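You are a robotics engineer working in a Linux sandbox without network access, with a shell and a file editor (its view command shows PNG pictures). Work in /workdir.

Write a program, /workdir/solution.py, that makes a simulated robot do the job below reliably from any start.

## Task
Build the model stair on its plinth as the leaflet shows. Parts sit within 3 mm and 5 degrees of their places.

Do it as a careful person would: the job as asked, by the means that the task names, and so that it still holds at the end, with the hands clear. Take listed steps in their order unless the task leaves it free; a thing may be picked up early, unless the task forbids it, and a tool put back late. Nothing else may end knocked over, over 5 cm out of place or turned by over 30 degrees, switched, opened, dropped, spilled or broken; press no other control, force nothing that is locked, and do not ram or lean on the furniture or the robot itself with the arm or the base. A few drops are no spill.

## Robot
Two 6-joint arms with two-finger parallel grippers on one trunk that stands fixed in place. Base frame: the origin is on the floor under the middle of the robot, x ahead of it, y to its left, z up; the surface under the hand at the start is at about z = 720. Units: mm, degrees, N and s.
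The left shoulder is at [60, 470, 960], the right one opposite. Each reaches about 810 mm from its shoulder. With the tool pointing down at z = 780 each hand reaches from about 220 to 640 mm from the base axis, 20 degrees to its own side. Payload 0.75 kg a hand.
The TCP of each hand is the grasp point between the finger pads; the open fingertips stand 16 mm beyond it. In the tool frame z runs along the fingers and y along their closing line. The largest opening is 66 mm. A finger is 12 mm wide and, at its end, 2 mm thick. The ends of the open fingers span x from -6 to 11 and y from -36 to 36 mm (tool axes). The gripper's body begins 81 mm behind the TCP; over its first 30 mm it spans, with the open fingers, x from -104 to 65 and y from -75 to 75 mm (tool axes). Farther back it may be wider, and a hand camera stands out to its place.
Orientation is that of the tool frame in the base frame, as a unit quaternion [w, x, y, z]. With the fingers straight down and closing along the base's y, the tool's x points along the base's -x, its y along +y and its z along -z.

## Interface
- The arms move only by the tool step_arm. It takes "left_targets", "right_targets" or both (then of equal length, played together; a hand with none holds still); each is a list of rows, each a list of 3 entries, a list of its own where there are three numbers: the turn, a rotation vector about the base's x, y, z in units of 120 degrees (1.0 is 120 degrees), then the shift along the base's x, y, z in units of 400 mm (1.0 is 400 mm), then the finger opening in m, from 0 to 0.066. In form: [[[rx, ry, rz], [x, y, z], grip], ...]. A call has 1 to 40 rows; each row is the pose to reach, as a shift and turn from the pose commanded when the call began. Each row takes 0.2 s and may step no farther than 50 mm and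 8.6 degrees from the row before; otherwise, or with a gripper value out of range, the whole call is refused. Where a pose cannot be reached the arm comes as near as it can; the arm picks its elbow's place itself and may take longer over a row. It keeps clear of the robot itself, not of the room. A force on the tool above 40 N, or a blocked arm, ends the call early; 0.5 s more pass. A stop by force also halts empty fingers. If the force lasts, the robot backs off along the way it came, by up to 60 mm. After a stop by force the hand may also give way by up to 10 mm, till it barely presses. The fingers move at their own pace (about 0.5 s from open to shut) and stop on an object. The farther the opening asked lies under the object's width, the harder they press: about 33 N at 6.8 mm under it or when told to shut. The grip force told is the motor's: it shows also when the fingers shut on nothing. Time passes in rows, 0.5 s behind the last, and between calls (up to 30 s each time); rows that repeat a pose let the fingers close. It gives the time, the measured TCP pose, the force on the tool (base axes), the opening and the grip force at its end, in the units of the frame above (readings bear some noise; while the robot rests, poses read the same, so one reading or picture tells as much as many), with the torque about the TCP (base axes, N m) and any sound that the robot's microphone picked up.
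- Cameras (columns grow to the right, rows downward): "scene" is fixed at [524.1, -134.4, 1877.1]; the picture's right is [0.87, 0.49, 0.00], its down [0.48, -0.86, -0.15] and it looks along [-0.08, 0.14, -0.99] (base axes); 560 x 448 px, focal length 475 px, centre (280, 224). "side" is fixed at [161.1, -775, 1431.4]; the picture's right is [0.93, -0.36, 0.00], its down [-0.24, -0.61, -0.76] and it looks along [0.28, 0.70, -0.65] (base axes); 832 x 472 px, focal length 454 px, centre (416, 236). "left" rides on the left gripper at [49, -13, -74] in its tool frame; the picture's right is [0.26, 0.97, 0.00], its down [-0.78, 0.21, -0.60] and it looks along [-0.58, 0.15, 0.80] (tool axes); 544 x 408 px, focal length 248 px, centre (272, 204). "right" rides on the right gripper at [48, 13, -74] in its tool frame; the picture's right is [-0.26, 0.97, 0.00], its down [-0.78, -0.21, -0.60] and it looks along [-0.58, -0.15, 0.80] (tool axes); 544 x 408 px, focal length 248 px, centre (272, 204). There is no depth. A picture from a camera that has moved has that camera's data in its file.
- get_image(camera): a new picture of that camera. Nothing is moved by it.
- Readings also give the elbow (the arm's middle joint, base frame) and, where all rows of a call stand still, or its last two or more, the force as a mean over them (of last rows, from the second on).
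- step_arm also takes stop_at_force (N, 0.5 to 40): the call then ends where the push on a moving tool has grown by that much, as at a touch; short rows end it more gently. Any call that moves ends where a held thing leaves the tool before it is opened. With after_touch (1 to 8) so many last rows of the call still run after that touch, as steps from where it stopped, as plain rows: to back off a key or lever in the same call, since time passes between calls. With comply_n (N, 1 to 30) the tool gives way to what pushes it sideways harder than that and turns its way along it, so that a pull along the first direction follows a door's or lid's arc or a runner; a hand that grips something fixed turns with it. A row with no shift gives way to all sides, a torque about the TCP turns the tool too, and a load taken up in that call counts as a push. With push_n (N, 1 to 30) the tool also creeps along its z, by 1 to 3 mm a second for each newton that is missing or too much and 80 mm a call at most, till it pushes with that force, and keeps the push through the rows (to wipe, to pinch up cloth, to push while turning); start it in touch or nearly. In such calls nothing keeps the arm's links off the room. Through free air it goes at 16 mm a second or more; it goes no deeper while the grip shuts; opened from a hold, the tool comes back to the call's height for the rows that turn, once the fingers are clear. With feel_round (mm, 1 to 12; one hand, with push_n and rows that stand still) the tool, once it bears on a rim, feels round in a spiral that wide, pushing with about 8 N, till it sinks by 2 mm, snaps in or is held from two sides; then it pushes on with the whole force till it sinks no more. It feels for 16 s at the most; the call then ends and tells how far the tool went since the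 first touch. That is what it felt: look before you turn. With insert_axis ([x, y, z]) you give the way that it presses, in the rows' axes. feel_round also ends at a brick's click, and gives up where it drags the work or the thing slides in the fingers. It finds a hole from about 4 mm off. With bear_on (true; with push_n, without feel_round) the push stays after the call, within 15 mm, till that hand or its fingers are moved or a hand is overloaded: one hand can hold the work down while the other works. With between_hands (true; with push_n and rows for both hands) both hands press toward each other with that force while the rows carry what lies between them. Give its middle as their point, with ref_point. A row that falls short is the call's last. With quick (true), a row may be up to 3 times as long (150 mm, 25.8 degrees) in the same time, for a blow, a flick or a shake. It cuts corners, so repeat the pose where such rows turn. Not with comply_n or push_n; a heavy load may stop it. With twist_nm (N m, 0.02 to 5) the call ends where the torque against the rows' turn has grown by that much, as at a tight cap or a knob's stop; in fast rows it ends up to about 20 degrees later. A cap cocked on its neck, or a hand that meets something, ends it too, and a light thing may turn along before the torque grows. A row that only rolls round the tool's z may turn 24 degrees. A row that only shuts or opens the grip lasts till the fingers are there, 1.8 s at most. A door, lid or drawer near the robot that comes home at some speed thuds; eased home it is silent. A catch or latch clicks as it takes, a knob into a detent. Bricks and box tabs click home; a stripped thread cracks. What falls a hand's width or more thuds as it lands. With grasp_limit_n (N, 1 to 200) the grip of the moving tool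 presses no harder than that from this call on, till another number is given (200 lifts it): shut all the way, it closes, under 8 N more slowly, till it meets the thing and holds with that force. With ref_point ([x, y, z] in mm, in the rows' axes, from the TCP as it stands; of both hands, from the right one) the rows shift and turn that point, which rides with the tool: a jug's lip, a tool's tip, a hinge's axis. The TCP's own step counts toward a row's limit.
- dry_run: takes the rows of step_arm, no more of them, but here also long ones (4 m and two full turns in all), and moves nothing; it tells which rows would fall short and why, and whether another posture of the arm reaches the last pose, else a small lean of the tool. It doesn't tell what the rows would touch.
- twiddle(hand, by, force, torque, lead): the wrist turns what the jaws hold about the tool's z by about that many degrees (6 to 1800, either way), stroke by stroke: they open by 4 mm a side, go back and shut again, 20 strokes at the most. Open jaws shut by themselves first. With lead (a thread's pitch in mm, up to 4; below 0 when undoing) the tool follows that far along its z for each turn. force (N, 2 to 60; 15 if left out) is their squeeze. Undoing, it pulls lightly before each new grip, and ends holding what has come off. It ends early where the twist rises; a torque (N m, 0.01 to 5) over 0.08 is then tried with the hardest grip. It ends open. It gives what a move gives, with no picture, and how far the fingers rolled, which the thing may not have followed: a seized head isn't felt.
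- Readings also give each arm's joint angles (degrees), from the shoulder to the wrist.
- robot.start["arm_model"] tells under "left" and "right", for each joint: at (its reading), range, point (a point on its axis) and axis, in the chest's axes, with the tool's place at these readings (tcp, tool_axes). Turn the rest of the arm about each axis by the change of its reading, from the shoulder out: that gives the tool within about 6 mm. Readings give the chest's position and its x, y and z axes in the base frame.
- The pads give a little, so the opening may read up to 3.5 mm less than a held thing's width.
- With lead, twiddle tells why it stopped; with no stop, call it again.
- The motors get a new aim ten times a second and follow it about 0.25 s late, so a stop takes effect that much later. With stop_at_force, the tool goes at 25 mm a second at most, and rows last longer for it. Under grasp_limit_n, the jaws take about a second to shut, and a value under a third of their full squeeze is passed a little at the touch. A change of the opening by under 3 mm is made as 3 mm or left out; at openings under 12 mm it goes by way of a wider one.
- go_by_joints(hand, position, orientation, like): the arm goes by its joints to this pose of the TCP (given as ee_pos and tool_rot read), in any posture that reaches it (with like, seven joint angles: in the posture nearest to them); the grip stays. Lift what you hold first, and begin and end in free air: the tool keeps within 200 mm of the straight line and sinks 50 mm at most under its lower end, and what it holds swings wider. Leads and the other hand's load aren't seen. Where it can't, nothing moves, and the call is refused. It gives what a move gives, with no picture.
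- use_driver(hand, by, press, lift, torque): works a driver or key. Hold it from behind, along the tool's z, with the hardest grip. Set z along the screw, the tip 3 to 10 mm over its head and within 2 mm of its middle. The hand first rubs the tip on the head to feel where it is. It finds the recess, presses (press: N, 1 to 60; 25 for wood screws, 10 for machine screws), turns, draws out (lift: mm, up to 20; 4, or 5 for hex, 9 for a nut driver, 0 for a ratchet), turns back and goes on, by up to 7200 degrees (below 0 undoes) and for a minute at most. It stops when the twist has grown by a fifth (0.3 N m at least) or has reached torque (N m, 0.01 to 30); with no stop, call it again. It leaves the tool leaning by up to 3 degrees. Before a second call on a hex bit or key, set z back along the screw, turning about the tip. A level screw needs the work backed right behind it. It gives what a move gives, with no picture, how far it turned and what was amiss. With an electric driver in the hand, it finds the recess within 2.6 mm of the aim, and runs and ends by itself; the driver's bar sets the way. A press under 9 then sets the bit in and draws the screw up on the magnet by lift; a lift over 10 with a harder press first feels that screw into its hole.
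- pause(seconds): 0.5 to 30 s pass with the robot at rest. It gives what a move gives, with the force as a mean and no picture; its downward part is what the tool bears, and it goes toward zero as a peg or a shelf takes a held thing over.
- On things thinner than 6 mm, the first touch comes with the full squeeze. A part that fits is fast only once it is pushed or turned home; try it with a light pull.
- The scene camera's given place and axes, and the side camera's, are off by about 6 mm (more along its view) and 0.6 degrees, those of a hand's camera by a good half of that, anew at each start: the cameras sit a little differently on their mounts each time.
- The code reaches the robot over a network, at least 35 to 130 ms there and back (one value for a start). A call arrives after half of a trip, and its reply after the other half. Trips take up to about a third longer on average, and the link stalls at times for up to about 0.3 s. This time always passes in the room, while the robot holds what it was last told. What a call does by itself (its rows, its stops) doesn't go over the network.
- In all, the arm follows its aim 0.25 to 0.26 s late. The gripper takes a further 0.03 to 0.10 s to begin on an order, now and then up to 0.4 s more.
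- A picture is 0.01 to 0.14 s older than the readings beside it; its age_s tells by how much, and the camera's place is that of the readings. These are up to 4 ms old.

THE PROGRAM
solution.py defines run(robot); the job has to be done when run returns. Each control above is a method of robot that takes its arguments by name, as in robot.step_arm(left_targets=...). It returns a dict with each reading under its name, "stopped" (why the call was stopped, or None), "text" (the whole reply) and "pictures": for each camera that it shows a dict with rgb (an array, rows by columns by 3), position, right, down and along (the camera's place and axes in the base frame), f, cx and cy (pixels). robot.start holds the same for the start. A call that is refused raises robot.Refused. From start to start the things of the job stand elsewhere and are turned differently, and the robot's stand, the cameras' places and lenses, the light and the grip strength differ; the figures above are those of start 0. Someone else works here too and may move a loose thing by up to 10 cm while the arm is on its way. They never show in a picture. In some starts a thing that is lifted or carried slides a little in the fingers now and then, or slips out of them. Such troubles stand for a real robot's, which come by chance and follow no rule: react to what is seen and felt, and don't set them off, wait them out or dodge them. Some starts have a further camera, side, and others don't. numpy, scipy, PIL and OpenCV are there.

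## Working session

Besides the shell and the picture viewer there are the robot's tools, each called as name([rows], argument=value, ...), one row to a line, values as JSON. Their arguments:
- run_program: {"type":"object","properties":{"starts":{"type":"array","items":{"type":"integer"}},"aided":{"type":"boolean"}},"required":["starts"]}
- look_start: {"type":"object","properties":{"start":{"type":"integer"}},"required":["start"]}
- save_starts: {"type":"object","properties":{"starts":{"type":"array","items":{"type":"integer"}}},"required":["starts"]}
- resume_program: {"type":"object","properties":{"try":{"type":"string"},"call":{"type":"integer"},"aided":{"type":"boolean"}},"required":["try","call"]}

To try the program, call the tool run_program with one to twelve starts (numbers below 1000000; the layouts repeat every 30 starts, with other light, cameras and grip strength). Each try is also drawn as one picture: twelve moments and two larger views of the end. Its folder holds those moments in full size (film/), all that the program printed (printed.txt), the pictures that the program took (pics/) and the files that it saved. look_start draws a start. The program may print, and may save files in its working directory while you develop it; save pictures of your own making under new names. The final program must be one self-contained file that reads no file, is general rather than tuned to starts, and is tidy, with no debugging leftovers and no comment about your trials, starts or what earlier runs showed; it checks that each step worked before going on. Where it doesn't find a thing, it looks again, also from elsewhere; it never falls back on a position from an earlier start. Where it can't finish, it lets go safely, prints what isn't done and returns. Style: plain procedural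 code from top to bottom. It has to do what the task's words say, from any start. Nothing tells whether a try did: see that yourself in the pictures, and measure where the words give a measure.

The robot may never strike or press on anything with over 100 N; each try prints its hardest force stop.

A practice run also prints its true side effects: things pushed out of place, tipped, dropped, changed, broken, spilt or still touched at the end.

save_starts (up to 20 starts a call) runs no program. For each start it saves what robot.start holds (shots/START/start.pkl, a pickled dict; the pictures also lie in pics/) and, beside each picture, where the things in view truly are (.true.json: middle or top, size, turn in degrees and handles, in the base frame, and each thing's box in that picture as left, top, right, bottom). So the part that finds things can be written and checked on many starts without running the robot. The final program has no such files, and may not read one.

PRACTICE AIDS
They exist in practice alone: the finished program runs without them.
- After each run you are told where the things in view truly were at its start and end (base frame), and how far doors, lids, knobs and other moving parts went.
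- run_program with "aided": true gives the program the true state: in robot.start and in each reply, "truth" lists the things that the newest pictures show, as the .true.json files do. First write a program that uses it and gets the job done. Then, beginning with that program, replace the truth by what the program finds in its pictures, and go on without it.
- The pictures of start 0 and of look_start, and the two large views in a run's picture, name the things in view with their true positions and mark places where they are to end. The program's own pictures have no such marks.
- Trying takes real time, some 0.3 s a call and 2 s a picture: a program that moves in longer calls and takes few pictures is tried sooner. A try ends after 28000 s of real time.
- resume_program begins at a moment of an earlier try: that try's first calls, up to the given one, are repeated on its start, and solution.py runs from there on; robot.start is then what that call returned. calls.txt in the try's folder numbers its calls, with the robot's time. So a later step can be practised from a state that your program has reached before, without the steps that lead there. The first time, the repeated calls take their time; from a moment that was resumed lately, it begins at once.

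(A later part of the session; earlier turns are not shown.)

```bash
cd /workdir; cat src/f_look.py
```

```text
# ---------------------------------------------------------------- looking
# One Kalman filter holds the errors of both arms and, in its last six places, that of the part in question.

PART = slice(48, 54)
PINCH = np.array([PAD, 0, 12])
FIT_FLOOR = variances(0.12, 0.12, 0.12, 0.06, 0.06, 0.06)
ASTRAY = block_diag(*[np.zeros((18, 18)), variances(1.5, 1.5, 1.5, 0.5, 0.5, 0.5)] * 2, np.zeros((6, 6)))
SLID = block_diag(np.zeros((48, 48)), variances(4, 0.8, 4, 2, 6, 2))
SHIFTED = block_diag(np.zeros((48, 48)), variances(4, 4, 2, 2, 2, 4))
FAIR, GOOD = 0.42, 0.7
LENS = dict(f=248, centre=np.array([271.5, 203.5]), extent=np.array([544, 408]))


def doubt_part(world, *deviations):
    """Takes up a part whose pose is this uncertain: in the tool's axes if it is held, else in the bench's."""
    world['doubt'][PART] = world['doubt'][:, PART] = 0
    world['doubt'][PART, PART] = variances(*deviations)


def hand_view(world, arm):
    picture = world['robot'].get_image(camera=arm['name'])['pictures'][arm['name']]
    arm['q'] = joints_of(inverse(frame(SHOULDERS[arm['name']])) @ camera_of(picture) @ inverse(arm['read_mount']))
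    return dict(view_of(picture, tool(arm) @ arm['mount']), arm=arm)


def edges_in(world, view, part=None, M=np.eye(4)):
    """The edges that a view should show of the part, or else of the plinth, the racks and the stair so far, once moved by M."""
    others = [p for p in world['parts'] if p['T'] is not None and p is not part]
    standing = world['fixed'] + [(p['kind']['form'], p['T']) for p in others if p['done']]
    loose = [(p['kind']['form'], pose_of(world, p)) for p in others if not p['done']]
    screens = [body for arm in world['arms'].values() for body in arm_bodies(arm)[:2 if arm is view.get('arm') else 5]]
    if part is None:
        return sight(view, [(form, M @ T) for form, T in standing], [], screens + [(form, M @ T) for form, T in loose])
    return sight(view, [(part['kind']['form'], M @ pose_of(world, part))], standing + loose, screens, 3.0)


def about_of(part):
    return PINCH if part['holder'] else carry(part['T'], part['kind']['middle'])


def shown_by(world, view, part, errors):
    """The frame of the part, or else of the bench, as the view's camera would see it with those errors."""
    arm, T = view['arm'], np.eye(4) if part is None else motion(errors[..., PART], about_of(part)) @ part['T']
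    if part is not None and part['holder']:
        holder = world['arms'][part['holder']]
        T = tool_at(holder, holder['q'], errors[..., holder['span']]) @ T
    return view['T'] @ inverse(tool_at(arm, arm['q'], errors[..., arm['span']]) @ arm['mount']) @ T


def spread_in(world, view, part, pivot):
    """How the errors move the part or the bench about pivot in a view, and the covariance of that motion."""
    errors = world['errors']
    slopes = gap(shown_by(world, view, part, errors + 0.01 * np.eye(54)), shown_by(world, view, part, errors), pivot).T / 0.01
    return slopes, slopes @ world['doubt'] @ slopes.T + FIT_FLOOR


def correct(world, edges, part, pose):
    """Corrects all beliefs by edges that were drawn for the part, or else the bench, at a pose that nearly fits their view."""
    view, errors, pivot = edges['view'], world['errors'], edges['points'].mean(0)
    slopes, spread = spread_in(world, view, part, pivot)
    mean = gap(shown_by(world, view, part, errors), pose, pivot)
    x, left, match = settle([edges], pivot, spread, widths=(1.3, 0.8), mean=mean)
    shot(view, edges, motion(x, pivot), part and part['name'], match, x - mean, left, spread)  #D
    if match < FAIR:
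        return
    gain, fitted, e = world['doubt'] @ slopes.T @ np.linalg.inv(spread), motion(x, pivot) @ pose, errors
    for _ in range(3):
        e = errors + gain @ (gap(fitted, shown_by(world, view, part, e), pivot) + slopes @ (e - errors))
    errors[:] = e
    world['doubt'] -= gain @ (spread - left) @ gain.T
    world['doubt'] = (world['doubt'] + world['doubt'].T) / 2
    if part is not None:
        part['T'] = motion(errors[PART], about_of(part)) @ part['T']
        errors[PART] = 0


def locate(world, views, part=None, enough=GOOD):
    """Fits the part, or else the standing things, to the hands' views and corrects all beliefs.

    Where they don't match well enough it searches more widely. Gives how well they match, or None if they should not show."""
    for view in views:
        view['T'] = tool(view['arm']) @ view['arm']['mount']
    sets = [edges for edges in (edges_in(world, view, part) for view in views) if edges['weight'].sum() > 8]
    if not sets:
        return None
    pivot, doubt, best = np.vstack([edges['points'] for edges in sets]).mean(0), world['doubt'], None
    for wider, enough in ((0, enough), (1, FAIR + 0.1), (7, 0))[:2 if part is None else 3]:
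        world['doubt'] = doubt + wider * (ASTRAY if part is None else SLID if part['holder'] else SHIFTED)
        spread = np.mean([spread_in(world, edges['view'], part, pivot)[1] for edges in sets], 0)
        M = motion(seek(sets, pivot, spread)[0], pivot)
        moved = [edges_in(world, edges['view'], part, M) for edges in sets]
        moved = [edges for edges in moved if edges['weight'].sum() > 8]
        match = settle(moved, pivot, spread, widths=(1.3, 0.8))[2] if moved else 0
        if best is None or match > max(best[0] + 0.07, FAIR):
            best = match, M, moved, world['doubt']
        if wider: log('   wider', part and part['name'], best[0], match, gap(M, np.eye(4), pivot))  #D
        if best[0] > enough:
            break
    match, M, moved, world['doubt'] = best
    pose = M if part is None else M @ pose_of(world, part)
    for edges in moved:
        correct(world, edges, part, pose)
    return match


def look(world, arms, part=None, enough=GOOD):
    """Takes a picture with each of the arms and finds in them the standing things, then the part; gives the last match."""
    views = [hand_view(world, arm) for arm in arms]
    matches = [locate(world, [view], None, enough) for view in views]
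    return matches[0] if part is None else locate(world, views, part, enough)


def telling(world, arm, part, pivot):
    """The information that the arm's picture would give on the part's shift and turn about pivot, relative to the stair."""
    view = dict(LENS, T=tool(arm) @ arm['mount'], arm=arm)
    spread = FIT_FLOOR
    for edges, known in ((edges_in(world, view, part), variances(50, 50, 50, 50, 50, 50)),
                         (edges_in(world, view), variances(0.6, 0.6, 0.6, 0.2, 0.2, 0.2))):
        slopes = slopes_of(view, edges['points'], edges['across'], pivot)[edges['sure']]
        spread = spread + np.linalg.inv(np.linalg.inv(known) + slopes.T @ slopes / 6)
    return np.linalg.inv(spread)


def watch_post(world, part, pose, last):
    """Joint angles from which the free hand best sees the held part at pose, on its way to last; the best first."""
    arm, kind = world['arms'][part['holder']], part['kind']
    watcher, grasp = other_arm(world, arm), inverse(part['T'])
    there = dict(arm, q=joints_for(arm, pose @ grasp))
    swept = [body for back in (0, BACK_OFF[-1]) for body in arm_bodies(dict(arm, q=joints_for(arm, last @ grasp @ frame(-back * EZ))))]
    feet = carry(pose, kind['feet'])
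    points = np.vstack([carry(pose, kind['skin'][::len(kind['skin']) // 24])] + [feet] * 4)
    span, pivot = size(np.ptp(points, axis=0)), feet.mean(0)
    posts = viewpoints(world, watcher, points, (100 + span / 4, 240 + span / 4), part, None, swept)[:14]
    known = np.linalg.inv(variances(3, 3, 3, 3, 3, 3))
    known += telling(dict(world, arms={arm['name']: there, watcher['name']: watcher}), there, part, pivot) / 4
    levers = np.vstack([np.c_[np.eye(3), np.radians(np.cross(foot - pivot, np.eye(3)))] for foot in feet])
    blurs = []
    for q in posts:
        eye = dict(watcher, q=q, width=WIDEST)
        total = known + telling(dict(world, arms={arm['name']: there, watcher['name']: eye}), eye, part, pivot)
        blurs.append(np.sqrt(np.trace(levers @ np.linalg.inv(total) @ levers.T) / len(feet)))
    log('  posts', np.array(blurs))  #D
    return [posts[k] for k in np.argsort(blurs + 0.01 * np.arange(len(posts)))]


def fit_mount(start, arm):
    """Finds how a camera sits on its hand from the outline of the fingers in its picture."""
    view = view_of(start['pictures'][arm['name']], arm['mount'])
    edges = sight(view, [(BLADES[side], frame(side * arm['width'] / 2 * EY)) for side in (1, -1)], [])
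    edges, pivot = some(edges, edges['sure'] & (edges['points'][:, 2] > -31)), arm['mount'][:3, 3]
    x, _, match = seek([edges], pivot, variances(4, 4, 4, 0.3, 0.3, 0.3), grid((12, 1.5), (9, 1.5), (12, 1.5), 0, 0, 0))
    log('mount', arm['name'], x, match)  #D
    if match > 0.4:
        arm['mount'] = inverse(motion(x, pivot)) @ arm['mount']


def scene_view(world):
    picture = world['robot'].get_image(camera='scene')['pictures']['scene']
    return view_of(picture, world.get('scene', camera_of(picture)))


def fit_bench(world):
    """Finds the plinth and the racks in the scene camera's picture, and sets the bench frame by them."""
    view = scene_view(world)
    camera, base = view['T'], frame((-520, 0, -720))
    for spread, trials in ((variances(60, 60, 6, 0.4, 0.4, 2), grid((200, 8), (240, 8), 0, 0, 0, (4, 4))),
                           (variances(4, 4, 6, 0.4, 0.4, 1), None)):
        edges = sight(dict(view, T=base @ camera), world['fixed'], [(p['kind']['form'], p['T']) for p in world['parts'] if p['racked']])
        x, _, match = seek([edges], np.zeros(3), spread, trials)
        shot(edges['view'], edges, motion(x), 'bench', match, x, _, spread)  #D
        base = inverse(motion(x)) @ base
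    world['scene'] = base @ camera
    origin = inverse(base)[:3, 3]
    world['base'] = spin(EZ, turn_of(base)[2]) @ frame((-origin[0], -origin[1], -origin[2]))
    for name, arm in world['arms'].items():
        arm['base'] = world['base'] @ frame(SHOULDERS[name])
    world['furniture'] = [(BENCH_TOP, np.eye(4)), (STAND, world['base'])]
    return match > 0.2


def fit_leaflet(world, view):
    """Finds the leaflet, which stands behind the plinth, by its outline."""
    guess = frame((150, 220, 0))
    edges = sight(view, [(LEAFLET, guess)], [])
    edges = some(edges, carry(inverse(guess), edges['points']) @ (260, 0, -150) < 100)
    x, _, match = seek([edges], guess[:3, 3], variances(50, 90, 2, 0.3, 0.3, 10), grid((100, 8), (220, 8), 0, 0, 0, (28, 4)))
    shot(view, edges, motion(x, guess[:3, 3]), 'leaflet', match, x, _, _)  #D
    world['furniture'].append((LEAFLET, motion(x, guess[:3, 3]) @ guess))


def traces_of(world, view, part):
    """Where a view has the part's colour, and where it has that colour though nothing known would give it."""
    width, height = view['extent']
    pixels = np.stack(np.meshgrid(np.arange(0.5, width, 2), np.arange(0.5, height, 2)), -1)
    rays, eye = rays_of(view, pixels.reshape(-1, 2)), view['T'][:3, 3]
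    arms = [body for arm in world['arms'].values() for body in arm_bodies(arm)[:2 if arm is view.get('arm') else 5]]
    reach, stuff, _ = cast(things(world, part) + arms, eye, rays)
    ground = eye + rays * reach[:, None]
    stuff[(np.abs(ground[:, :2] - (20, 0)) > (320, 620)).any(1)] = BLACK
    stuff = cv2.resize(stuff.reshape(pixels.shape[:2]).astype(np.uint8), (width, height), interpolation=cv2.INTER_NEAREST)
    rgb = cv2.GaussianBlur(view['rgb'].astype(np.float32), (0, 0), 0.7)
    if (stuff == BENCH).mean() > 0.05:
        rgb *= np.array([127, 126, 123]) / np.median(rgb[stuff == BENCH], axis=0)
    bright, yellow = rgb.mean(2), (rgb[..., 1] - rgb[..., 2]) / (rgb.mean(2) + 10)
    if part['kind']['stuff'] == OAK:
        like = np.clip((yellow - 0.2) / 0.12, 0, 1)
    else:
        like = np.clip((bright - 140) / 35, 0, 1) * (np.abs(yellow) < 0.1)
    known = cv2.dilate(np.isin(stuff, (part['kind']['stuff'], BLACK, PAPER)).astype(np.uint8), np.ones((5, 5)))
    return like.astype(np.float32), (like * (1 - known)).astype(np.float32), ground.reshape(*pixels.shape[:2], 3)


def draped(world, part, T):
    """The pose in which the part would come to rest on what lies under it, if let down from above T."""
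    kind = part['kind']
    middle, reach = carry(T, kind['middle']), size(kind['middle'] - kind['form']['low']) + 4
    plan_view = np.stack(np.meshgrid(*[np.arange(-reach, reach, 2)] * 2, indexing='ij'), -1)
    rays = np.c_[plan_view.reshape(-1, 2), np.full(plan_view.size // 2, -1e5)]
    heights = 1e5 * (1 - cast(things(world, part), middle * (1, 1, 0) + 1e5 * EZ, rays)[0]).reshape(plan_view.shape[:2])
    tilts = grid(0, 0, 0, (45, 3), (45, 3), 0)
    poses = motion(tilts, middle) @ T
    points = carry(poses, kind['skin'])
    cells = np.clip(np.round((points - middle + reach)[..., :2] / 2).astype(int), 0, len(heights) - 1)
    lifts = (heights[cells[..., 0], cells[..., 1]] - points[..., 2]).max(1)
    best = (lifts + 0.04 * size(tilts)).argmin()
    return frame(lifts[best] * EZ) @ poses[best]


def candidates(world, view, part, near=None, count=5):
    """Poses in which the part may lie in a view, the best first, each with its score; near is (point, distance)."""
    kind, (like, new, ground) = part['kind'], traces_of(world, view, part)
    weights = new[::2, ::2] ** 2 * (1 if near is None else size((ground - near[0])[..., :2]) < near[1])
    if weights.sum() < 2:
        return []
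    inner = CHANCE.uniform(kind['form']['low'], kind['form']['high'], (600, 3))
    inner, colour, found = inner[depth_in(kind['form'], inner) > 0.5][:50], 0.3 * like + 0.7 * new, []
    for rest in part['rests']:
        points = carry(rest, inner)
        seeds = ground.reshape(-1, 3)[CHANCE.choice(weights.size, 6000, p=(weights / weights.sum()).ravel())]
        poses = frame(seeds) @ spin(EZ, CHANCE.uniform(0, 360, 6000)) @ frame(-CHANCE.choice(points, 6000) * (1, 1, 0))
        for step in (4, 2, 0):
            pixels = project(view, carry(poses, points))[0]
            scores, best = sampled(colour, pixels).mean(1), []
            left = scores.copy()
            for _ in range(4 * count if step else count):
                best.append(left.argmax())
                left[size(pixels - pixels[best[-1]]).mean(1) < 0.15 * size(np.ptp(pixels[best[-1]], axis=0))] -= 1
            scores, poses = scores[best], poses[best]
            if step:
                jitter = motion(CHANCE.normal(size=(60, 6)) * step * (1, 1, 0, 0, 0, 1))
                poses = np.vstack([poses, (poses[:, None] @ jitter).reshape(-1, 4, 4)])
        found += [(score, pose @ rest) for score, pose in zip(scores, poses) if score > 0.25]
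    found = [T for _, T in sorted(found, key=lambda entry: -entry[0])[:2 * count]]
    found += [motion(180 * np.eye(6)[5], carry(T, kind['middle'])) @ T for T in found[:len(part['rests'])]]
    results, kept, yaw = [], part['T'], 12 if size(kind['middle'] - kind['form']['low']) < 35 else 3
    for T in found:
        eye, seen_at = view['T'][:3, 3], carry(T, kind['middle'])
        along = (carry(draped(world, part, T), kind['middle'])[2] - eye[2]) / (seen_at[2] - eye[2])
        T = draped(world, part, frame((seen_at - eye) * (along - 1)) @ T)
        tilt = 0.5 + 0.3 * np.degrees(np.arccos(min(1, (part['rests'][:, 2, :3] @ T[2, :3]).max())))
        for spread in (variances(5, 5, 1 + tilt / 2, tilt, tilt, yaw), variances(1.5, 1.5, 1, tilt, tilt, 2)):
            part['T'] = T
            edges, pivot, match = edges_in(world, view, part), carry(T, kind['middle']), 0
            if len(edges['points']) > 5:
                x, _, match = seek([edges], pivot, spread)
                T = motion(x, pivot) @ T
        if match and edges['rim'].any() and 'arm' in view:
            match *= 0.6 + 0.5 * settle([some(edges, edges['rim'])], pivot, FIT_FLOOR, x, (0.8,), x)[2]
        results.append((match * sampled(colour, project(view, carry(T[None], inner))[0]).mean(), T))
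    part['T'] = kept
    return sorted(results, key=lambda entry: -entry[0])
```

```bash
cd /workdir; cat src/g_job.py; cat devhook.py build.py lg.sh
```

```text
# ---------------------------------------------------------------- handling the parts

IN_HAND = (1, 0.3, 1, 0.8, 1.5, 0.8)


def travel(world, arm, *goals):
    """Takes an arm to the first of these sets of joint angles that it can get to, round whatever is in the way."""
    for goal in (goals * 2)[:3]:
        path = route(world, arm, goal)
        log('travel', arm['name'], goal.round(0), None if path is None else len(path))  #D
        if path is not None:
            arm['sag'], arm['play'] = 0.5 * arm['sag'], 0.8 * arm['play']
            arrived = drive(world, arm, path, 0.8)
            learn(arm, goal if arrived else arm['q'])
            return arrived
    return False


def park(world, arm):
    return np.abs(arm['q'] - PARK).max() < 8 or travel(world, arm, PARK)


def steer(world, arm, T, within):
    """Brings the tool to T, again and again until the fingertips are within that many mm of their place."""
    for _ in range(3):
        if size(carry(tool(arm), PINCH) - carry(T, PINCH)) < within:
            break
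        if not glide(world, arm, T):
            return False
    return True


def back_away(world, arm):
    return glide(world, arm, tool(arm) @ frame(-BACK_OFF[-1] * EZ), pace=0.25)


def let_go(world, part, T):
    """Opens the hand that holds the part, which is then taken to be at T, and draws it back."""
    arm = world['arms'][part['holder']]
    part.update(T=T, holder=None, last=T[:3, 3])
    arm['held'] = None
    set_fingers(world, arm, opening_for(part['width'], 7))
    back_away(world, arm)
    set_fingers(world, arm, opening_for(part['width'], 20))


def calibrate(world, arm):
    """Looks at the plinth and the racks from several sides until the arm's errors are known."""
    side, good = 1 if arm['name'] == 'left' else -1, 0
    for spot in ((-60, 200, 10), (0, 0, 30), (-60, 200, 10), (0, 280, 20), (0, 60, 20), (-100, 300, 10), (0, 100, 20)):
        points = np.multiply(spot, (1, side, 1)) + np.array(corners_of(-70, 70, -90, 90, 20, 20))
        far, last = ((230, 300), tool(arm)[:3, 3]) if good else ((330, 380), None)
        if good < 4 and travel(world, arm, *viewpoints(world, arm, points, far, crosswise=last)):
            good += (look(world, [arm]) or 0) > FAIR
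    log('calibrated', arm['name'], good, arm['errors'])  #D
    return park(world, arm) and good > 1


def face(world, points, far, part=None, crosswise=None):
    """Brings an empty hand's camera to where it sees points well from about that far; gives the arm, or None."""
    for arm in sorted(world['arms'].values(), key=lambda arm: size(arm['base'][:3, 3] - points.mean(0))):
        park(world, other_arm(world, arm))
        if travel(world, arm, *viewpoints(world, arm, points, (far, far + 90), part, crosswise)):
            set_fingers(world, arm, WIDEST)
            return arm


def close_up(world, part, crosswise=None):
    points = carry(part['T'], part['kind']['skin'][::4])
    return face(world, points, 130 + size(np.ptp(points, axis=0)) / 3, part, crosswise)


def steady_view(world, arm):
    """A hand's view, with the camera's frame corrected by the standing things in it."""
    view = hand_view(world, arm)
    locate(world, [view])
    return dict(view, T=tool(arm) @ arm['mount'])


def inspect(world, part, T):
    """Looks closely for the part near the pose T; one that has fallen must be seen alike from a second side."""
    part['T'], kind = T, part['kind']
    arm = close_up(world, part)
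    view = arm and steady_view(world, arm)
    found = view and candidates(world, view, part, (carry(T, kind['middle']), size(kind['middle'] - kind['form']['low']) + 25))
    log('inspect', part['name'], found and np.array([f[0] for f in found[:6]]), found and gap(found[0][1], np.eye(4), found[0][1][:3, 3])[3:], found and found[0][1][:3, 3])  #D
    if found and found[0][0] > 0.25:
        part['T'], loose = found[0][1], 0.5 if len(part['rests']) == 1 else 3
        doubt_part(world, 1.5, 1.5, loose, 2 * loose, 2 * loose, 2)
        locate(world, [view], part)
        arm = loose > 1 and close_up(world, part, view['T'][:3, 3])
        if not arm or (look(world, [arm], part) or 0) > FAIR:
            return True
    part['T'] = None
    return False


def find(world, part):
    """Finds a loose part: where it was, else by the scene camera, else by looking all over the bench with the hands."""
    if part['T'] is not None and inspect(world, part, part['T']):
        return True
    for arm in world['arms'].values():
        park(world, arm)
    found = candidates(world, scene_view(world), part, count=3)
    log('scene', part['name'], [(round(f[0], 2), f[1][:3, 3].round()) for f in found[:4]])  #D
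    if any(inspect(world, part, T) for score, T in found[:2] if score > 0.1):
        return True
    part['rests'] = part['kind']['rests']
    spots = sorted(grid((110, 110), (420, 210), 0, 0, 0, 0)[:, :3] - 50 * EX, key=lambda spot: size(spot - part['last']))
    for spot in [part['last'] * (1, 1, 0.3)] + spots[:9]:
        arm = face(world, spot + np.array(corners_of(-80, 80, -80, 80, 10, 10)), 260)
        found = candidates(world, steady_view(world, arm), part, count=3) if arm else []
        log('sweep', part['name'], spot, [(round(f[0], 2), f[1][:3, 3].round()) for f in found[:4]])  #D
        if found and found[0][0] > 0.2 and inspect(world, part, found[0][1]):
            return True
    return False


def close_on(world, part, arm, grasp, width):
    """Brings open fingers round the part, looking on the way, and shuts them. Gives the part's pose in the hand, or None."""
    if not part['holder']:
        park(world, other_arm(world, arm))
    planned, others = pose_of(world, part), things(world, part)
    slack = next((s for s in (10, 7) if room(carry(planned @ grasp, finger_points(width + s))[None], 0, others) > 0.7), 5)
    set_fingers(world, arm, opening_for(width, slack))
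    if not travel(world, arm, joints_for(arm, planned @ grasp @ frame(-BACK_OFF[-1] * EZ))) or part['T'] is None:
        return None
    doubt_part(world, *(IN_HAND if part['holder'] else (0.5, 0.5, 0.3, 0.5, 0.5, 0.6)))
    for back, within in ((22, 1.5), (12, 1.5), (0, 1.2)):
        match = look(world, [arm], part, GOOD if back > 12 else FAIR) if back else None
        unseen = match is not None and match < 0.3 and not part['racked']
        if unseen or not steer(world, arm, pose_of(world, part) @ grasp @ frame(-back * EZ), within) or part['T'] is None:
            back_away(world, arm)
            return None
    log('  seen', part['name'], gap(pose_of(world, part), planned))  #D
    pose = pose_of(world, part)
    set_fingers(world, arm, 0)
    log('  closed', arm['width'], 'for', width, 'tool moved', gap(tool(arm), pose @ grasp))  #D
    part['racked'] = False
    if not max(0.8, width - 4.5) < arm['width'] < width + 2:
        set_fingers(world, arm, opening_for(width, slack))
        back_away(world, arm)
        return None
    slide = gap(inverse(tool(arm)) @ pose, inverse(grasp), PINCH)
    return motion(slide * (1, 0, 1, 0, 1, 0), PINCH) @ inverse(grasp)


def take(world, part, hold):
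    """Picks the part up or takes it from the other hand."""
    arm, grasp, width, pose = hold
    giver, given = world['arms'].get(part['holder']), part.get('width')
    if giver and not (park(world, arm) and part['holder'] and travel(world, giver, joints_for(giver, pose @ inverse(part['T'])))):
        return False
    rise = 0 if giver else way_out(world, part)[0][2, 3] - part['T'][2, 3]
    T = close_on(world, part, arm, grasp, width)
    if T is None:
        return False
    part.update(T=T, holder=arm['name'], width=width)
    arm['held'] = part
    if giver:
        giver['held'] = None
        set_fingers(world, giver, opening_for(given, 12))
        back_away(world, giver)
    else:
        glide(world, arm, frame(rise * EZ) @ tool(arm), 0.15)
    if part['holder']:
        doubt_part(world, *IN_HAND)
        match = look(world, [arm], part)
        log('  in hand', match, gap(part['T'], inverse(grasp), PINCH), arm['width'])  #D
    return part['holder'] is not None


def set_down(world, part):
    """Lays the held part on a free spot of the bench."""
    arm, pose = world['arms'][part['holder']], resting_place(world, part)
    log('SET DOWN', part['name'], None if pose is None else (pose[:3, 3], turn_of(pose)))  #D
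    if pose is None:
        return False
    goal = pose @ inverse(part['T'])
    park(world, other_arm(world, arm))
    if not (travel(world, arm, joints_for(arm, frame(40 * EZ) @ goal)) and glide(world, arm, frame(-2 * EZ) @ goal, 0.1, True)):
        return False
    let_go(world, part, pose)
    if pose[2, 2] < 0.9:
        part['rests'] = part['kind']['rests']
    return True


def height_over(world, part, pose):
    """How far the highest of the part's feet is above where it would be at pose."""
    return (carry(pose_of(world, part), part['kind']['feet']) - carry(pose, part['kind']['feet']))[:, 2].max()


def lower_in(world, part, eyes, above, goal):
    """Lowers the held part through above to goal in short steps; where it is held up, it slides about, bearing lightly."""
    arm, aside, stuck, top = eyes[0], np.zeros(3), 0, above[2, 3] - goal[2, 3]
    height = held_up = height_over(world, part, goal)

    def aim(level):
        return frame(aside) @ motion(gap(above, goal) * level / top, goal[:3, 3]) @ goal @ inverse(part['T'])

    for _ in range(45):
        step = 7 if stuck == 0 else 4 if stuck % 5 else -3
        if not glide(world, arm, aim(max(height - step, -2.5)), 0.06, True):
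            return False
        if stuck % 3 == 0:
            world['doubt'][PART, PART] += variances(0.4, 0.1, 0.4, 0.3, 0.7, 0.3)
            look(world, eyes, part, FAIR + 0.05)
        before, height = height, height_over(world, part, goal)
        log('  lower', before, '->', height, 'off', gap(pose_of(world, part), goal), 'aside', aside[:2])  #D
        if stuck == 0 or height < held_up - 2.5:
            held_up, stuck = height, int(height > before - step / 2)
        else:
            stuck += 1
            aside = CHANCE.normal(size=3) * min(0.06 * stuck, 0.7) * (1, 1, 0)
        if height < (2.6 if stuck else 1):
            return True
        if stuck > 20:
            break
    glide(world, arm, aim(top))
    return False


def seated(world, part, eyes):
    """Looks whether a part that was let go sits in its place; where that isn't clear, again from other sides."""
    for enough in (0.5, 0.45, 0.35):
        part['T'] = part['place']
        doubt_part(world, 0.6, 0.6, 1, 0.7, 0.7, 0.7)
        match = (look(world, eyes, part) if eyes else None) or 0
        off = gap(part['T'], part['place'], carry(part['place'], part['kind']['middle']))
        log('PUT', part['name'], match, off)  #D
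        if match > enough and size(off[:3]) < 2.2 and size(off[3:]) < 3.5:
            part['T'] = part['place']
            return True
        part['racked'] = match > 0.5
        if enough > 0.35:
            eyes = [arm for arm in [close_up(world, part, tool(eyes[-1])[:3, 3] if eyes else None)] if arm]
    if not part['racked']:
        part.update(T=None, rests=part['kind']['rests'])
    return False


def put(world, part, leniency):
    """Sets the held part into its place, watched by the other hand, and lets go."""
    arm, kind = world['arms'][part['holder']], part['kind']
    watcher, widths = other_arm(world, arm), np.full(len(kind['turns']), part['width'])
    costs, ways = place_costs(world, arm, part, kind['turns'] @ inverse(part['T']), widths, leniency + 2)
    part['T'] = part['T'] @ inverse(kind['turns'][costs.argmin()])
    first, *between, above, goal = [part['place'] @ pose for pose in kind['ways'][ways[costs.argmin()]][1]]
    if not (park(world, watcher) and part['holder'] and travel(world, arm, joints_for(arm, first @ inverse(part['T'])))):
        return False
    posts = watch_post(world, part, above, goal)
    set_fingers(world, watcher, WIDEST)
    eyes = [arm, watcher] if travel(world, watcher, *posts) else [arm]
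    if not part['holder']:
        return False
    doubt_part(world, *IN_HAND)
    for pose in between + [frame(8 * EZ) @ above, above]:
        match = look(world, eyes, part)
        log('  at', match, gap(pose_of(world, part), part['place']))  #D
        if (match or 0) < 0.3 or not glide(world, arm, pose @ inverse(part['T']), 0.1):
            return False
    if not lower_in(world, part, eyes, above, goal):
        if part['holder']:
            glide(world, arm, first @ inverse(part['T']))
        return False
    let_go(world, part, part['place'])
    return seated(world, part, eyes)


def choose_among_twins(world, part):
    """Of the loose parts that are just like this one, gives it the one that is easiest to bring."""
    twins = [p for p in world['parts'] if p['kind'] is part['kind'] and not (p['done'] or p['racked'] or p['T'] is None)]
    if len(twins) > 1:
        best = min(twins, key=lambda twin: plan(dict(world, parts=[p for p in world['parts'] if p is not twin]),
                                                dict(twin, place=part['place']))[1])
        for key in ('T', 'last', 'rests'):
            part[key], best[key] = best[key], part[key]


def build_in(world, part):
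    """Does whatever it takes to get one part into its place."""
    choose_among_twins(world, part)
    setbacks, was_lost = 0, False
    while setbacks < 9 and not part['done']:
        if not (part['holder'] or part['racked'] or find(world, part)):
            setbacks += 4
            continue
        for leniency in (0, 1.5, 3):
            holds, cost = plan(world, part, leniency, min(setbacks, 3))
            if holds:
                break
        log('PLAN', part['name'], setbacks, leniency, cost, holds and ' -> '.join(h[0]['name'] + ' ' + desc(h[1]) for h in holds))  #D
        if not holds or (part['holder'] and setbacks // 1 in (3, 6)):
            part['racked'] = False
            setbacks += 1 if part['holder'] and set_down(world, part) else 3
        elif part['holder'] and len(holds) == 1:
            part['done'] = put(world, part, leniency)
            setbacks += 1
        else:
            setbacks += 0.125 if take(world, part, holds[bool(part['holder'])]) else 1
    return part['done']


def clear_early(world, part):
    """Moves a loose part to a handier spot if the stair would be in the way of picking it up when its turn comes."""
    for leniency in (0, 1.5, 3, 3):
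        turn_comes = [p['name'] for p in world['parts']].index(part['name'])
        later = [dict(p, T=p['place']) for p in world['parts'][:turn_comes]] + world['parts'][turn_comes:]
        if part['T'] is None or easiest_pick(dict(world, parts=later), part, 0)[1] < 6 or not find(world, part):
            return
        hold, cost = easiest_pick(world, part, leniency)
        log('EARLY', part['name'], leniency, cost, hold[0]['name'], desc(hold[1]))  #D
        if cost < np.inf and take(world, part, hold):
            any(set_down(world, part) for _ in range(3) if part['holder'])


def survey(world):
    """Parks the arms, finds the bench and the loose parts, and calibrates both arms."""
    for arm in world['arms'].values():
        fit_mount(world['robot'].start, arm)
        set_aim(world, arm, world['robot'].start)
        drive(world, arm, [PARK], 0.8)
    if not any(fit_bench(world) for _ in range(3)):
        return False
    view = scene_view(world)
    fit_leaflet(world, view)
    for part in world['parts']:
        if part['T'] is None:
            found = candidates(world, view, part, count=3)
            part['T'] = found[0][1] if found and found[0][0] > 0.15 else None
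            log('survey', part['name'], np.array([f[0] for f in found]), found and (found[0][1][:3, 3], turn_of(found[0][1])))  #D
    return all([calibrate(world, arm) for arm in world['arms'].values()])


def new_world(robot):
    errors = np.zeros(54)
    arms = {name: new_arm(robot.start, name, errors, slice(24 * k, 24 * k + 24)) for k, name in enumerate(SHOULDERS)}
    return dict(robot=robot, errors=errors, doubt=block_diag(ARM_DOUBT, ARM_DOUBT, np.eye(6)), parts=parts_list(),
                arms=arms, fixed=[(form, np.eye(4)) for form in [PLINTH] + RACKS])


def run(robot):
    world = new_world(robot)
    if survey(world):
        for part in world['parts'][-3:]:
            clear_early(world, part)
        for part in world['parts']:
            if not (part['done'] or build_in(world, part)):
                break
        for arm in world['arms'].values():
            any(set_down(world, arm['held']) for _ in range(3) if arm['held'])
        for arm in world['arms'].values():
            park(world, arm)
    missing = [part['name'] for part in world['parts'] if not part['done']]
    print('Not done: ' + ', '.join(missing) if missing else 'The stair is built.')
# development helpers (not part of the final program)
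import pickle,time,os
from PIL import Image
np.set_printoptions(precision=2,suppress=True,linewidth=200)
DEV=dict(f=None,calls=0,clock=0,shots=0,trace=[],t0=time.time(),save=True,quiet=False)
def log(*a):
    if DEV['quiet']: return
    a=[round(float(x),2) if isinstance(x,(float,np.floating)) else x for x in a]
    print('[%d %.0f|%.0f]'%(DEV['calls'],DEV['clock'],time.time()-DEV['t0']),*a,file=DEV['f'],flush=True)
def trace(*a): DEV['trace'].append((DEV['calls'],)+a)
def overlay(view,sets,scale=2,crop=None,M=None):
    im=cv2.resize(np.ascontiguousarray(view['rgb']),None,fx=scale,fy=scale,interpolation=cv2.INTER_CUBIC)
    for e in sets:
        if not len(e['points']): continue
        e=dict(e,view=view)
        px,across,off,match,con=cross_sections(e,np.eye(4) if M is None else M,3)
        pl,m=peaks_of(off,match,con); g=(m*np.exp(-.5*(pl/.8)**2)).max(1)
        for p,gg,su in zip(px,g,e['sure']):
            q=(p+.5)*scale-.5
            if np.abs(q).max()<5000: cv2.circle(im,(int(q[0]*16),int(q[1]*16)),14 if su else 9,((0,255,0) if su else (0,200,255)) if gg>.3 else (255,0,255) if su else (255,150,0),-1,cv2.LINE_AA,4)
    if crop: im=im[int(crop[1]*scale):int(crop[3]*scale),int(crop[0]*scale):int(crop[2]*scale)]
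    return im
def shot(view,edges,M,name,quality,x,left,spread):
    if DEV['quiet']: return
    DEV['shots']+=1;n=DEV['shots'];who=view['arm']['name'] if 'arm' in view else 'scene'
    log('   #%d'%n,who,name,'n',len(edges['points']),'q',quality,'x',x,'sd',np.sqrt(np.diag(left)).round(2))
    if DEV['save']:
        os.makedirs('dbg',exist_ok=True)
        pickle.dump(dict(png=cv2.imencode('.jpg',view['rgb'],[cv2.IMWRITE_JPEG_QUALITY,96,cv2.IMWRITE_JPEG_SAMPLING_FACTOR,cv2.IMWRITE_JPEG_SAMPLING_FACTOR_444])[1],f=view['f'],centre=view['centre'],T=view['T'],M=M,name=name,who=who,q=quality,
            poses=DEV['poses']() if 'poses' in DEV else None,
            edges={k:(v.astype(np.float32) if v.dtype==float else v) for k,v in edges.items() if k!='view'}),open('dbg/%d.pkl'%n,'wb'))
class Proxy:
    def __init__(s,r): s.r=r;s.start=r.start
    def __getattr__(s,n):
        def f(**k):
            DEV['calls']+=1;o=getattr(s.r,n)(**k);DEV['clock']=o.get('clock',DEV['clock'])
            r={a:b for a,b in o.items() if a not in('pictures','text') and not a.startswith('chest')}
            r['cams']={c:{a:b for a,b in p.items() if a!='rgb'} for c,p in (o.get('pictures') or {}).items()} if n=='get_image' else None
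            w=DEV.get('world');trace(n,k if n!='step_arm' else {a:len(b) if isinstance(b,list) else b for a,b in k.items()},r,DEV.pop('batch',None),w and {a['name']:(a['held'] and a['held']['name']) for a in w['arms'].values()})
            return o
        return f
def keep_state(world,tag):
    w={k:v for k,v in world.items() if k not in('robot','fixed','furniture','parts','arms')}
    w['parts']=[{k:v for k,v in p.items() if k not in('kind','place')} for p in world['parts']]
    w['arms']={n:dict(a,held=a['held'] and a['held']['name']) for n,a in world['arms'].items()}
    w['leaflet']=world['furniture'][2][1];w['calls']=DEV['calls']
    os.makedirs('st',exist_ok=True);pickle.dump(w,open('st/%s.pkl'%tag.replace(' ','_'),'wb'));pickle.dump(DEV['trace'],open('trace.pkl','wb'))
    log('STATE',tag,'call',DEV['calls'])
def load_state(world,path):
    w=pickle.load(open(path,'rb'))
    for p,s in zip(world['parts'],w.pop('parts')): p.update(s)
    arms=w.pop('arms');leaf=w.pop('leaflet');DEV['calls']=w.pop('calls');world.update(w)
    for n,a in arms.items():
        a['errors']=world['errors'][a['span']];a['held']=next((p for p in world['parts'] if p['name']==a['held']),None)
    world['arms']=arms;world['furniture']=[(BENCH_TOP,np.eye(4)),(STAND,world['base']),(LEAFLET,leaf)]
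_new_world,_survey,_build_in,_run=new_world,survey,build_in,run
class Enough(Exception): pass
def new_world(robot):
    DEV['f']=open('log.txt','w');DEV['t0']=time.time()
    if RESUME:
        world=dict(parts=parts_list(),fixed=[(f,np.eye(4)) for f in [PLINTH]+RACKS]);load_state(world,RESUME)
    else: world=_new_world(robot)
    world['robot']=Proxy(robot);DEV['world']=world
    DEV['poses']=lambda:{p['name']:(pose_of(world,p),p['done'],p['holder']) for p in world['parts'] if p['T'] is not None}|{n:(tool(a),a['width'],a['q']) for n,a in world['arms'].items()}
    return world
def survey(world): return bool(RESUME) or _survey(world)
def build_in(world,part):
    keep_state(world,part['name'])
    if [p['name'] for p in world['parts']].index(part['name'])>LAST: raise Enough
    return _build_in(world,part)
def run(robot):
    try: _run(robot);log('FINISHED',[p['name'] for p in DEV['world']['parts'] if not p['done']])
    except Enough: pass
    finally: pickle.dump(DEV['trace'],open('trace.pkl','wb'))
def desc(g): return 'at %s dir %s cl %s'%(carry(g,[PAD,0,13]).round(0),g[:3,2].round(1),g[:3,1].round(0))
# usage: build.py final | build.py [last_part_index] [state file]
import sys,glob
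text='\n\n'.join(open(f).read() for f in sorted(glob.glob('/workdir/src/*.py')))
if sys.argv[1:2]==['final']:
    text=''.join(l for l in text.splitlines(True) if not l.rstrip().endswith('#D'))
else:
    text+='\n\n'+open('/workdir/devhook.py').read()+'\nLAST=%s\nRESUME=%r\n'%(sys.argv[1] if sys.argv[1:] else 99,glob.glob('/workdir/runs/%s*/st/%s.pkl'%tuple(sys.argv[2:4]))[0] if sys.argv[2:] else None)
    if sys.argv[2:]:
        import pickle;print('resume at call',pickle.load(open(glob.glob('/workdir/runs/%s*/st/%s.pkl'%tuple(sys.argv[2:4]))[0],'rb'))['calls'])
open('/workdir/solution.py','w').write(text);compile(text,'solution.py','exec');print(text.count('\n'),'lines')
#!/bin/bash
# lg.sh RUN [from-pattern] : log without the fit lines
f=$(ls -d /workdir/runs/$1*/ | head -1)log.txt
sed -n "/${2:-.}/,\$p" $f | grep -v -E '^\S+ \S+ +#[0-9]+ |wider None' | sed -E 's/ +/ /g; s/\[ /[/g' | cut -c1-${W:-150}
```

```bash
cd /workdir; ls runs | tail -12; W=170 ./lg.sh 025_start3 "STATE riser 1" | grep -v -E "travel|posts|seen|closed" | head -120
```

```text
020_start0
021_start0
022_start0
023_start0
024_start0
025_start0
025_start3
026_start0
026_start3
027_start3
028_start3
029_start3
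[155 357|186] STATE riser 1 call 155
[155 357|186] PLAN riser 1 0 0 2.46 left at [1. 0. 7.] dir [0.6 0. -0.8] cl [-0. -1. -0.]
[171 394|200] in hand 0.75 [0.4 -0.04 0.23 0.35 0.81 -0.2 ] 4.8
[171 394|201] PLAN riser 1 0.12 0 2.46 left at [0. -0. 7.] dir [0.6 -0. -0.8] cl [-0. -1. 0.]
[174 399|204] at 0.8 [-2.08 2.57 46.49 0.24 -0.13 0.09]
[176 402|205] at 0.83 [0.46 -0.93 42.1 -0.08 -0.45 0.14]
[179 406|207] lower 35.79 -> 30.83 off [0. -1.71 30.64 0.05 -0.28 -0.15] aside [0. 0.]
[181 408|209] lower 30.83 -> 31.74 off [0.91 -3.07 31.22 -0.3 -0.75 0.08] aside [0. 0.]
[182 410|210] lower 31.74 -> 30.98 off [-0.52 -1.1 30.98 0.14 -0.01 -0.24] aside [0. 0.]
[183 412|211] lower 30.98 -> 29.93 off [-0.3 -0.06 29.74 0.39 -0.28 -0.25] aside [-0.14 0.27]
[185 414|213] lower 29.93 -> 30.67 off [-0.23 -1.02 30.37 -0.3 -0.45 0.02] aside [-0.01 0.44]
[186 416|214] lower 30.67 -> 30.17 off [0.81 0.24 29.85 -0.3 -0.47 -0.05] aside [0.05 -0.4 ]
[187 418|215] lower 30.17 -> 33.51 off [-0.37 1.14 33.45 0.12 0.08 0.05] aside [0.15 -0.22]
[189 420|216] lower 33.51 -> 31.36 off [0.08 -2.36 31.15 -0.23 -0.31 0.03] aside [-0.52 -0.38]
[190 422|217] lower 31.36 -> 30.96 off [0.19 -0.85 30.68 -0.16 -0.39 -0.15] aside [-0.3 0.67]
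[191 423|219] lower 30.96 -> 31.04 off [1.06 0.2 30.77 -0.13 -0.39 0.1 ] aside [0.6 0.75]
[193 425|220] lower 31.04 -> 26.36 off [-3.51 -0.77 26.31 0.16 0.07 -0.38] aside [-0.58 0.83]
[195 428|222] lower 26.36 -> 26.51 off [1. -0.58 26.01 -0.36 -0.72 0.03] aside [-0.58 0.83]
[196 430|223] lower 26.51 -> 25.81 off [-0.46 0.73 25.65 -0.06 0.22 0.32] aside [-0.58 0.83]
[197 431|224] lower 25.81 -> 27.38 off [1.41 0.05 27.37 -0.04 0.01 -0.16] aside [0.02 0.07]
[199 433|226] lower 27.38 -> 26.23 off [-0.02 -0.94 26.18 -0.22 0.06 0.08] aside [0.3 0.01]
[200 435|227] lower 26.23 -> 26.49 off [1.28 0.42 26.47 -0.21 -0.03 0.53] aside [0.58 0.2 ]
[201 437|228] lower 26.49 -> 29.36 off [-0.95 0.72 29.13 -0.07 0.33 0.07] aside [0.05 0.13]
[203 439|229] lower 29.36 -> 29.12 off [0.36 -1.08 28.81 -0.25 -0.45 -0.18] aside [-0.14 0.21]
[204 441|230] lower 29.12 -> 27.84 off [-0.76 1.05 27.77 0.11 0.11 0.12] aside [-0.28 0.16]
[205 443|231] lower 27.84 -> 28.19 off [-0.41 -0.01 28.18 0.1 0. -0.24] aside [-0.87 -0.38]
[207 445|233] lower 28.19 -> 28.6 off [1.64 -0.65 28. -0.16 -0.86 -0.39] aside [0.64 0.23]
[208 447|234] lower 28.6 -> 31.51 off [-0.48 1.45 31.46 0.14 0.06 0.04] aside [0.65 0.41]
[209 449|235] lower 31.51 -> 30.01 off [1.53 0.17 29.98 0.24 -0.04 -0.3 ] aside [0.62 -0.68]
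[211 451|236] lower 30.01 -> 29.8 off [1.32 -1.07 29.32 0.04 -0.7 -0.4 ] aside [-0.22 -1.57]
[212 453|237] lower 29.8 -> 31.49 off [1.23 0.76 31.37 0.1 -0.17 -0.04] aside [-0.1 -0.9]
[213 454|238] lower 31.49 -> 28.14 off [-0.19 0.3 27.94 0.33 -0.3 -0.3 ] aside [-0.28 0.59]
[215 456|240] lower 28.14 -> 30.45 off [-0.57 -0.53 30.24 -0.05 -0.31 0.08] aside [0.36 0.15]
[216 458|241] lower 30.45 -> 27.54 off [-2.14 0.88 27.39 -0.02 0.22 0.29] aside [-2.24 -0.03]
[217 460|242] lower 27.54 -> 28.32 off [3.44 0.56 27.97 0.07 -0.5 -0.04] aside [0.25 -0.13]
[219 462|243] lower 28.32 -> 28.43 off [2.13 -0.47 27.77 -0.27 -0.96 -0.14] aside [0.26 -0.01]
[220 464|245] lower 28.43 -> 28.51 off [0.43 0.68 28.48 -0.08 0.04 -0.08] aside [-0.3 0.06]
[221 466|246] lower 28.51 -> 31.74 off [-3.51 0.22 31.46 0.32 0.42 -0.22] aside [-0.04 0.5 ]
[223 470|248] PLAN riser 1 1.12 0 2.45 left at [-0. -0. 3.] dir [0.6 -0. -0.8] cl [-0. -1. 0.]
[225 472|250] at 0.74 [-1.68 2.4 49.51 0.21 -0.66 -0.08]
[227 474|251] at 0.76 [-0.34 -1.3 44.36 -0.11 -0.81 -0.26]
[230 478|254] lower 35.89 -> 34.99 off [1.03 -2.41 34.41 -0.62 -0.83 0.12] aside [0. 0.]
[231 481|255] lower 34.99 -> 34.19 off [0.05 -0.7 34.16 -0.22 -0.04 0.08] aside [0. 0.]
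[232 483|256] lower 34.19 -> 32.71 off [1.17 -0.32 32.5 -0.41 -0.31 -0.07] aside [-0.16 0.09]
[234 484|258] lower 32.71 -> 32.8 off [-1.12 -1.06 32.72 -0.25 0.12 -0.1 ] aside [-0.19 -0.26]
[235 487|259] lower 32.8 -> 32.26 off [1.79 -0.28 32.24 -0.12 0.02 0.47] aside [0.46 -0.29]
[236 488|260] lower 32.26 -> 32.4 off [0.78 -0.86 32.15 -0.06 -0.37 -0.07] aside [0.46 -0.29]
[237 490|262] lower 32.4 -> 32.25 off [-0.07 -0.86 32.15 -0.25 -0.15 -0.25] aside [-0.09 -0.02]
[239 492|264] lower 32.25 -> 32.33 off [0.01 -1.91 32.13 -0.5 -0.28 -0.24] aside [0.03 0.12]
[240 494|265] lower 32.33 -> 32.3 off [0.97 -0.99 32.11 0.03 -0.28 -0.03] aside [0.25 -0.19]
[241 496|266] lower 32.3 -> 32.73 off [-0.73 0.49 32.57 0.08 0.24 0.21] aside [0.05 -0.1 ]
[243 498|267] lower 32.73 -> 32.73 off [-0.78 -1.6 32.67 -0.21 -0.09 -0.25] aside [0.44 0.1 ]
[244 500|268] lower 32.73 -> 33.55 off [-0.13 0.17 33.51 -0.03 0.06 0.15] aside [-0.2 0.14]
[245 502|269] lower 33.55 -> 26.59 off [-2.02 1.75 26.33 0.17 0.38 0.35] aside [-0.85 0.53]
[247 504|271] lower 26.59 -> 22.63 off [-1.67 0.21 22.6 -0.34 -0.04 -0.04] aside [-0.85 0.53]
[249 506|273] lower 22.63 -> 15.08 off [-2.09 0.79 14.96 -0. 0.17 -0.05] aside [-0.85 0.53]
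[251 508|274] lower 15.08 -> 9.97 off [-1.48 0.14 9.9 -0.29 0.11 0.24] aside [-0.85 0.53]
[253 511|276] lower 9.97 -> 3.24 off [-2.5 0.43 3.2 -0.16 -0.06 -0. ] aside [-0.85 0.53]
[255 513|278] lower 3.24 -> 2.84 off [-2.07 -0. 2.78 -0.24 -0.09 0.3 ] aside [-0.85 0.53]
[256 515|279] lower 2.84 -> 3.74 off [-1.68 1.31 3.62 0.03 0.17 0.38] aside [-0.85 0.53]
[257 517|280] lower 3.74 -> 3.24 off [-1.22 1.17 3.12 0.33 0.19 0.56] aside [0.04 -0. ]
[259 519|282] lower 3.24 -> 3.09 off [-2.2 0.03 3.08 -0.01 -0.02 0.37] aside [-0.22 -0.22]
[260 521|284] lower 3.09 -> 3.27 off [-1.33 1.13 3.2 0.14 0.09 0.49] aside [-0.16 0.47]
[261 523|285] lower 3.27 -> 3.47 off [-1.61 1.13 3.41 0.18 0.09 0.38] aside [0.4 -0.09]
[262 524|286] STOPPED left stopped in row 6 (left hand): the force on the tool passed its limit at 40 N (the readings are from after the stop); the commanded pose is now 
[263 525|287] aim set left [-42.09 67.06 40.17 27.65 49.81 126.67] [-0.09 0. 0.1 0.45 -0.03 -0.59]
[264 528|289] PLAN riser 1 2.12 0 2.46 left at [2. -1. 2.] dir [0.5 -0. -0.9] cl [-0. -1. -0.]
[266 530|290] at 0.86 [0.27 2.12 46.83 0.3 -0.41 -0.53]
[268 532|292] at 0.87 [1.68 -1.53 43.43 -0.34 -0.58 -0.26]
[271 537|295] lower 37.29 -> 33.98 off [1.17 -1.11 33.37 -0.33 -0.88 -0.38] aside [0. 0.]
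[272 539|296] lower 33.98 -> 34.63 off [0.67 0.25 34.45 -0.21 -0.25 0.03] aside [0. 0.]
[273 541|297] lower 34.63 -> 36.84 off [1. -1.43 36.75 -0.19 -0.13 -0.11] aside [-0.32 0.21]
[275 543|299] lower 36.84 -> 33.94 off [0.14 -2.26 33.71 -0.18 -0.33 -0.33] aside [0.09 -0.19]
[276 545|300] lower 33.94 -> 33.85 off [1.21 -1.54 33.55 -0.14 -0.43 -0.39] aside [0.46 0.38]
[277 546|301] lower 33.85 -> 43.21 off [2.94 0.45 43.11 -0.39 -0.15 -0.03] aside [0.34 -0.12]
[279 548|302] lower 43.21 -> 36.92 off [-3.19 -0.53 36.71 0.25 0.31 -0.36] aside [0.14 -0.08]
[280 550|303] lower 36.92 -> 35.37 off [-0.31 -0.7 35.35 0.11 -0.03 -0.04] aside [0.31 0.07]
[281 552|304] lower 35.37 -> 38.25 off [1.55 -1.25 38.06 -0.15 -0.27 0.01] aside [-0.84 -0.19]
[283 554|305] lower 38.25 -> 36.74 off [-0.72 -1.35 36.52 -0.29 -0.31 -0. ] aside [-0.09 0.15]
[284 556|306] lower 36.74 -> 37.51 off [-1.76 1.02 37.2 0.45 0.45 0.21] aside [0.2 -0.17]
[285 558|307] lower 37.51 -> 35.18 off [0.36 0.71 35.12 0.23 0.08 0.17] aside [0.13 -0.4 ]
[287 560|309] lower 35.18 -> 36.06 off [0.39 -2.06 35.84 -0.3 -0.32 -0.14] aside [0.09 -0.24]
[288 562|310] lower 36.06 -> 34.3 off [0.75 -0.77 34.06 -0.02 -0.35 -0.19] aside [-0.26 0.21]
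[289 564|311] lower 34.3 -> 34.29 off [0.69 -0.86 33.97 -0.15 -0.46 -0.09] aside [-1.32 -0.77]
[291 566|313] lower 34.29 -> 42.86 off [-0.61 -1.74 42.48 -0.41 -0.54 -0.26] aside [0.72 0.43]
[292 568|314] lower 42.86 -> 41.6 off [0.51 -1.6 41.58 0.11 0.04 -0.19] aside [0.36 -1.5 ]
[293 570|314] lower 41.6 -> 37.27 off [-1.22 0.46 37.11 0.04 0.24 0.18] aside [-0.51 -0.56]
[295 572|316] lower 37.27 -> 34.73 off [1.21 -2.38 34.47 -0.1 -0.37 -0.04] aside [1.11 -0.72]
[296 575|317] lower 34.73 -> 34.84 off [1.15 0.44 34.56 -0.36 -0.41 0.23] aside [-0.57 -0.19]
[297 577|318] lower 34.84 -> 35.28 off [-0.67 -0.51 35.04 0.4 0.35 -0.12] aside [1.62 -0.91]
[299 581|320] PLAN riser 1 3.12 0 15.97 left at [2. -1. 1.] dir [0.5 -0. -0.9] cl [-0. -1. -0.] -> right at [-29. -0. -7.] dir [-0.8 -0. 0.6] cl [-0. 1. -0.] -> left at [
[299 581|320] SET DOWN riser 1 (array([-191.92, -45.84, 15. ]), array([0. , 0. , -63.91]))
[308 617|338] inspect riser 1 [0.89 0.88 0.87 0.87 0.87 0.85] [-8.71 6.78 115.44] [-197.75 -40.22 9.8 ]
[308 617|339] PLAN riser 1 4.12 0 7.68 left at [13. 0. 10.] dir [-0.6 0. -0.8] cl [-0. -1. 0.]
[312 637|346] wider riser 1 0.47 0.47 [1.3 -1.84 1.32 0.44 -0.67 1.09]
[312 637|346] wider riser 1 0.91 0.91 [4.95 -8.64 2.76 3.86 0.16 0.57]
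[316 654|353] inspect riser 1 [0.34 0.33 0.31 0.31 0.21 0.19] [-1.36 1.84 -63.59] [-184.92 -43.9 2.88]
[316 654|354] PLAN riser 1 5.12 0 3.72 left at [-14. 0. 7.] dir [0.5 0. -0.9] cl [0. 1. 0.]
[319 668|359] wider riser 1 0.78 0.78 [-8.19 -4.34 0.16 -0.67 1.46 0.8 ]
[331 687|366] wider riser 1 0.95 0.95 [1.75 -2.48 6.95 1.22 0.41 0.44]
[331 687|366] in hand 0.95 [-2.53 0.33 -1.45 -0.55 2.18 -0.37] 4.8
[331 687|367] PLAN riser 1 5.25 0 3.21 left at [-15. -0. 5.] dir [0.5 -0. -0.8] cl [0. 1. -0.]
[335 698|374] at 0.74 [1.38 5.02 52.54 -0.04 -2.35 -0.09]
[338 701|377] wider riser 1 0.68 0.72 [-0.19 -0.22 1.27 -0.77 1.54 -0.37]
[338 701|377] at 0.68 [-0.79 0.65 38.99 0.24 0.39 0.09]
[342 705|381] lower 30.95 -> 25.98 off [-1.22 -0.09 25.8 0.12 -0.26 0.13] aside [0. 0.]
[345 708|383] lower 25.98 -> 24.12 off [0.28 -0.1 23.82 -0.26 -0.44 -0.14] aside [0. 0.]
[346 710|384] lower 24.12 -> 25.87 off [0.31 0.34 25.87 -0.08 -0. 0.14] aside [0. 0.]
[347 712|385] lower 25.87 -> 22.52 off [-0.62 0.81 22.45 0.12 0.1 -0.15] aside [-0.19 -0.05]
[350 714|387] lower 22.52 -> 22.46 off [0.1 0.24 22.06 0.09 -0.59 -0.03] aside [-0.14 -0.23]
[351 716|388] lower 22.46 -> 20.87 off [1.18 -0.61 20.86 -0.04 0.02 0.1 ] aside [0.19 -0.25]
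[352 718|389] lower 20.87 -> 19.88 off [1.44 -0.58 19.8 -0.03 -0.13 0.11] aside [0.19 -0.25]
[353 720|390] lower 19.88 -> 16.61 off [0.23 -0.45 16.59 0.06 -0.03 -0.21] aside [-0.15 -0.12]
[356 722|393] lower 16.61 -> 10.75 off [-1.41 0.41 10.58 0.12 0.25 0.16] aside [-0.15 -0.12]
[359 724|395] lower 10.75 -> 0.98 off [-1.29 0.24 0.88 0.06 0.14 -0.09] aside [-0.15 -0.12]
[364 731|398] PUT riser 1 1.01 [0.1 0.34 -0.39 -0.26 -0.14 -0.2 ]
[364 731|398] STATE riser 2 call 364
[364 731|398] PLAN riser 2 0 0 8.64 left at [-13. 0. 10.] dir [0.8 0. -0.6] cl [0. 1. 0.]
[378 756|408] wider riser 2 0.61 0.65 [-0.58 -0.01 1.78 0.49 1.43 0.37]
[378 756|408] in hand 0.61 [-0.17 0.06 0.45 -0.43 0.28 0.25] 4.8
```

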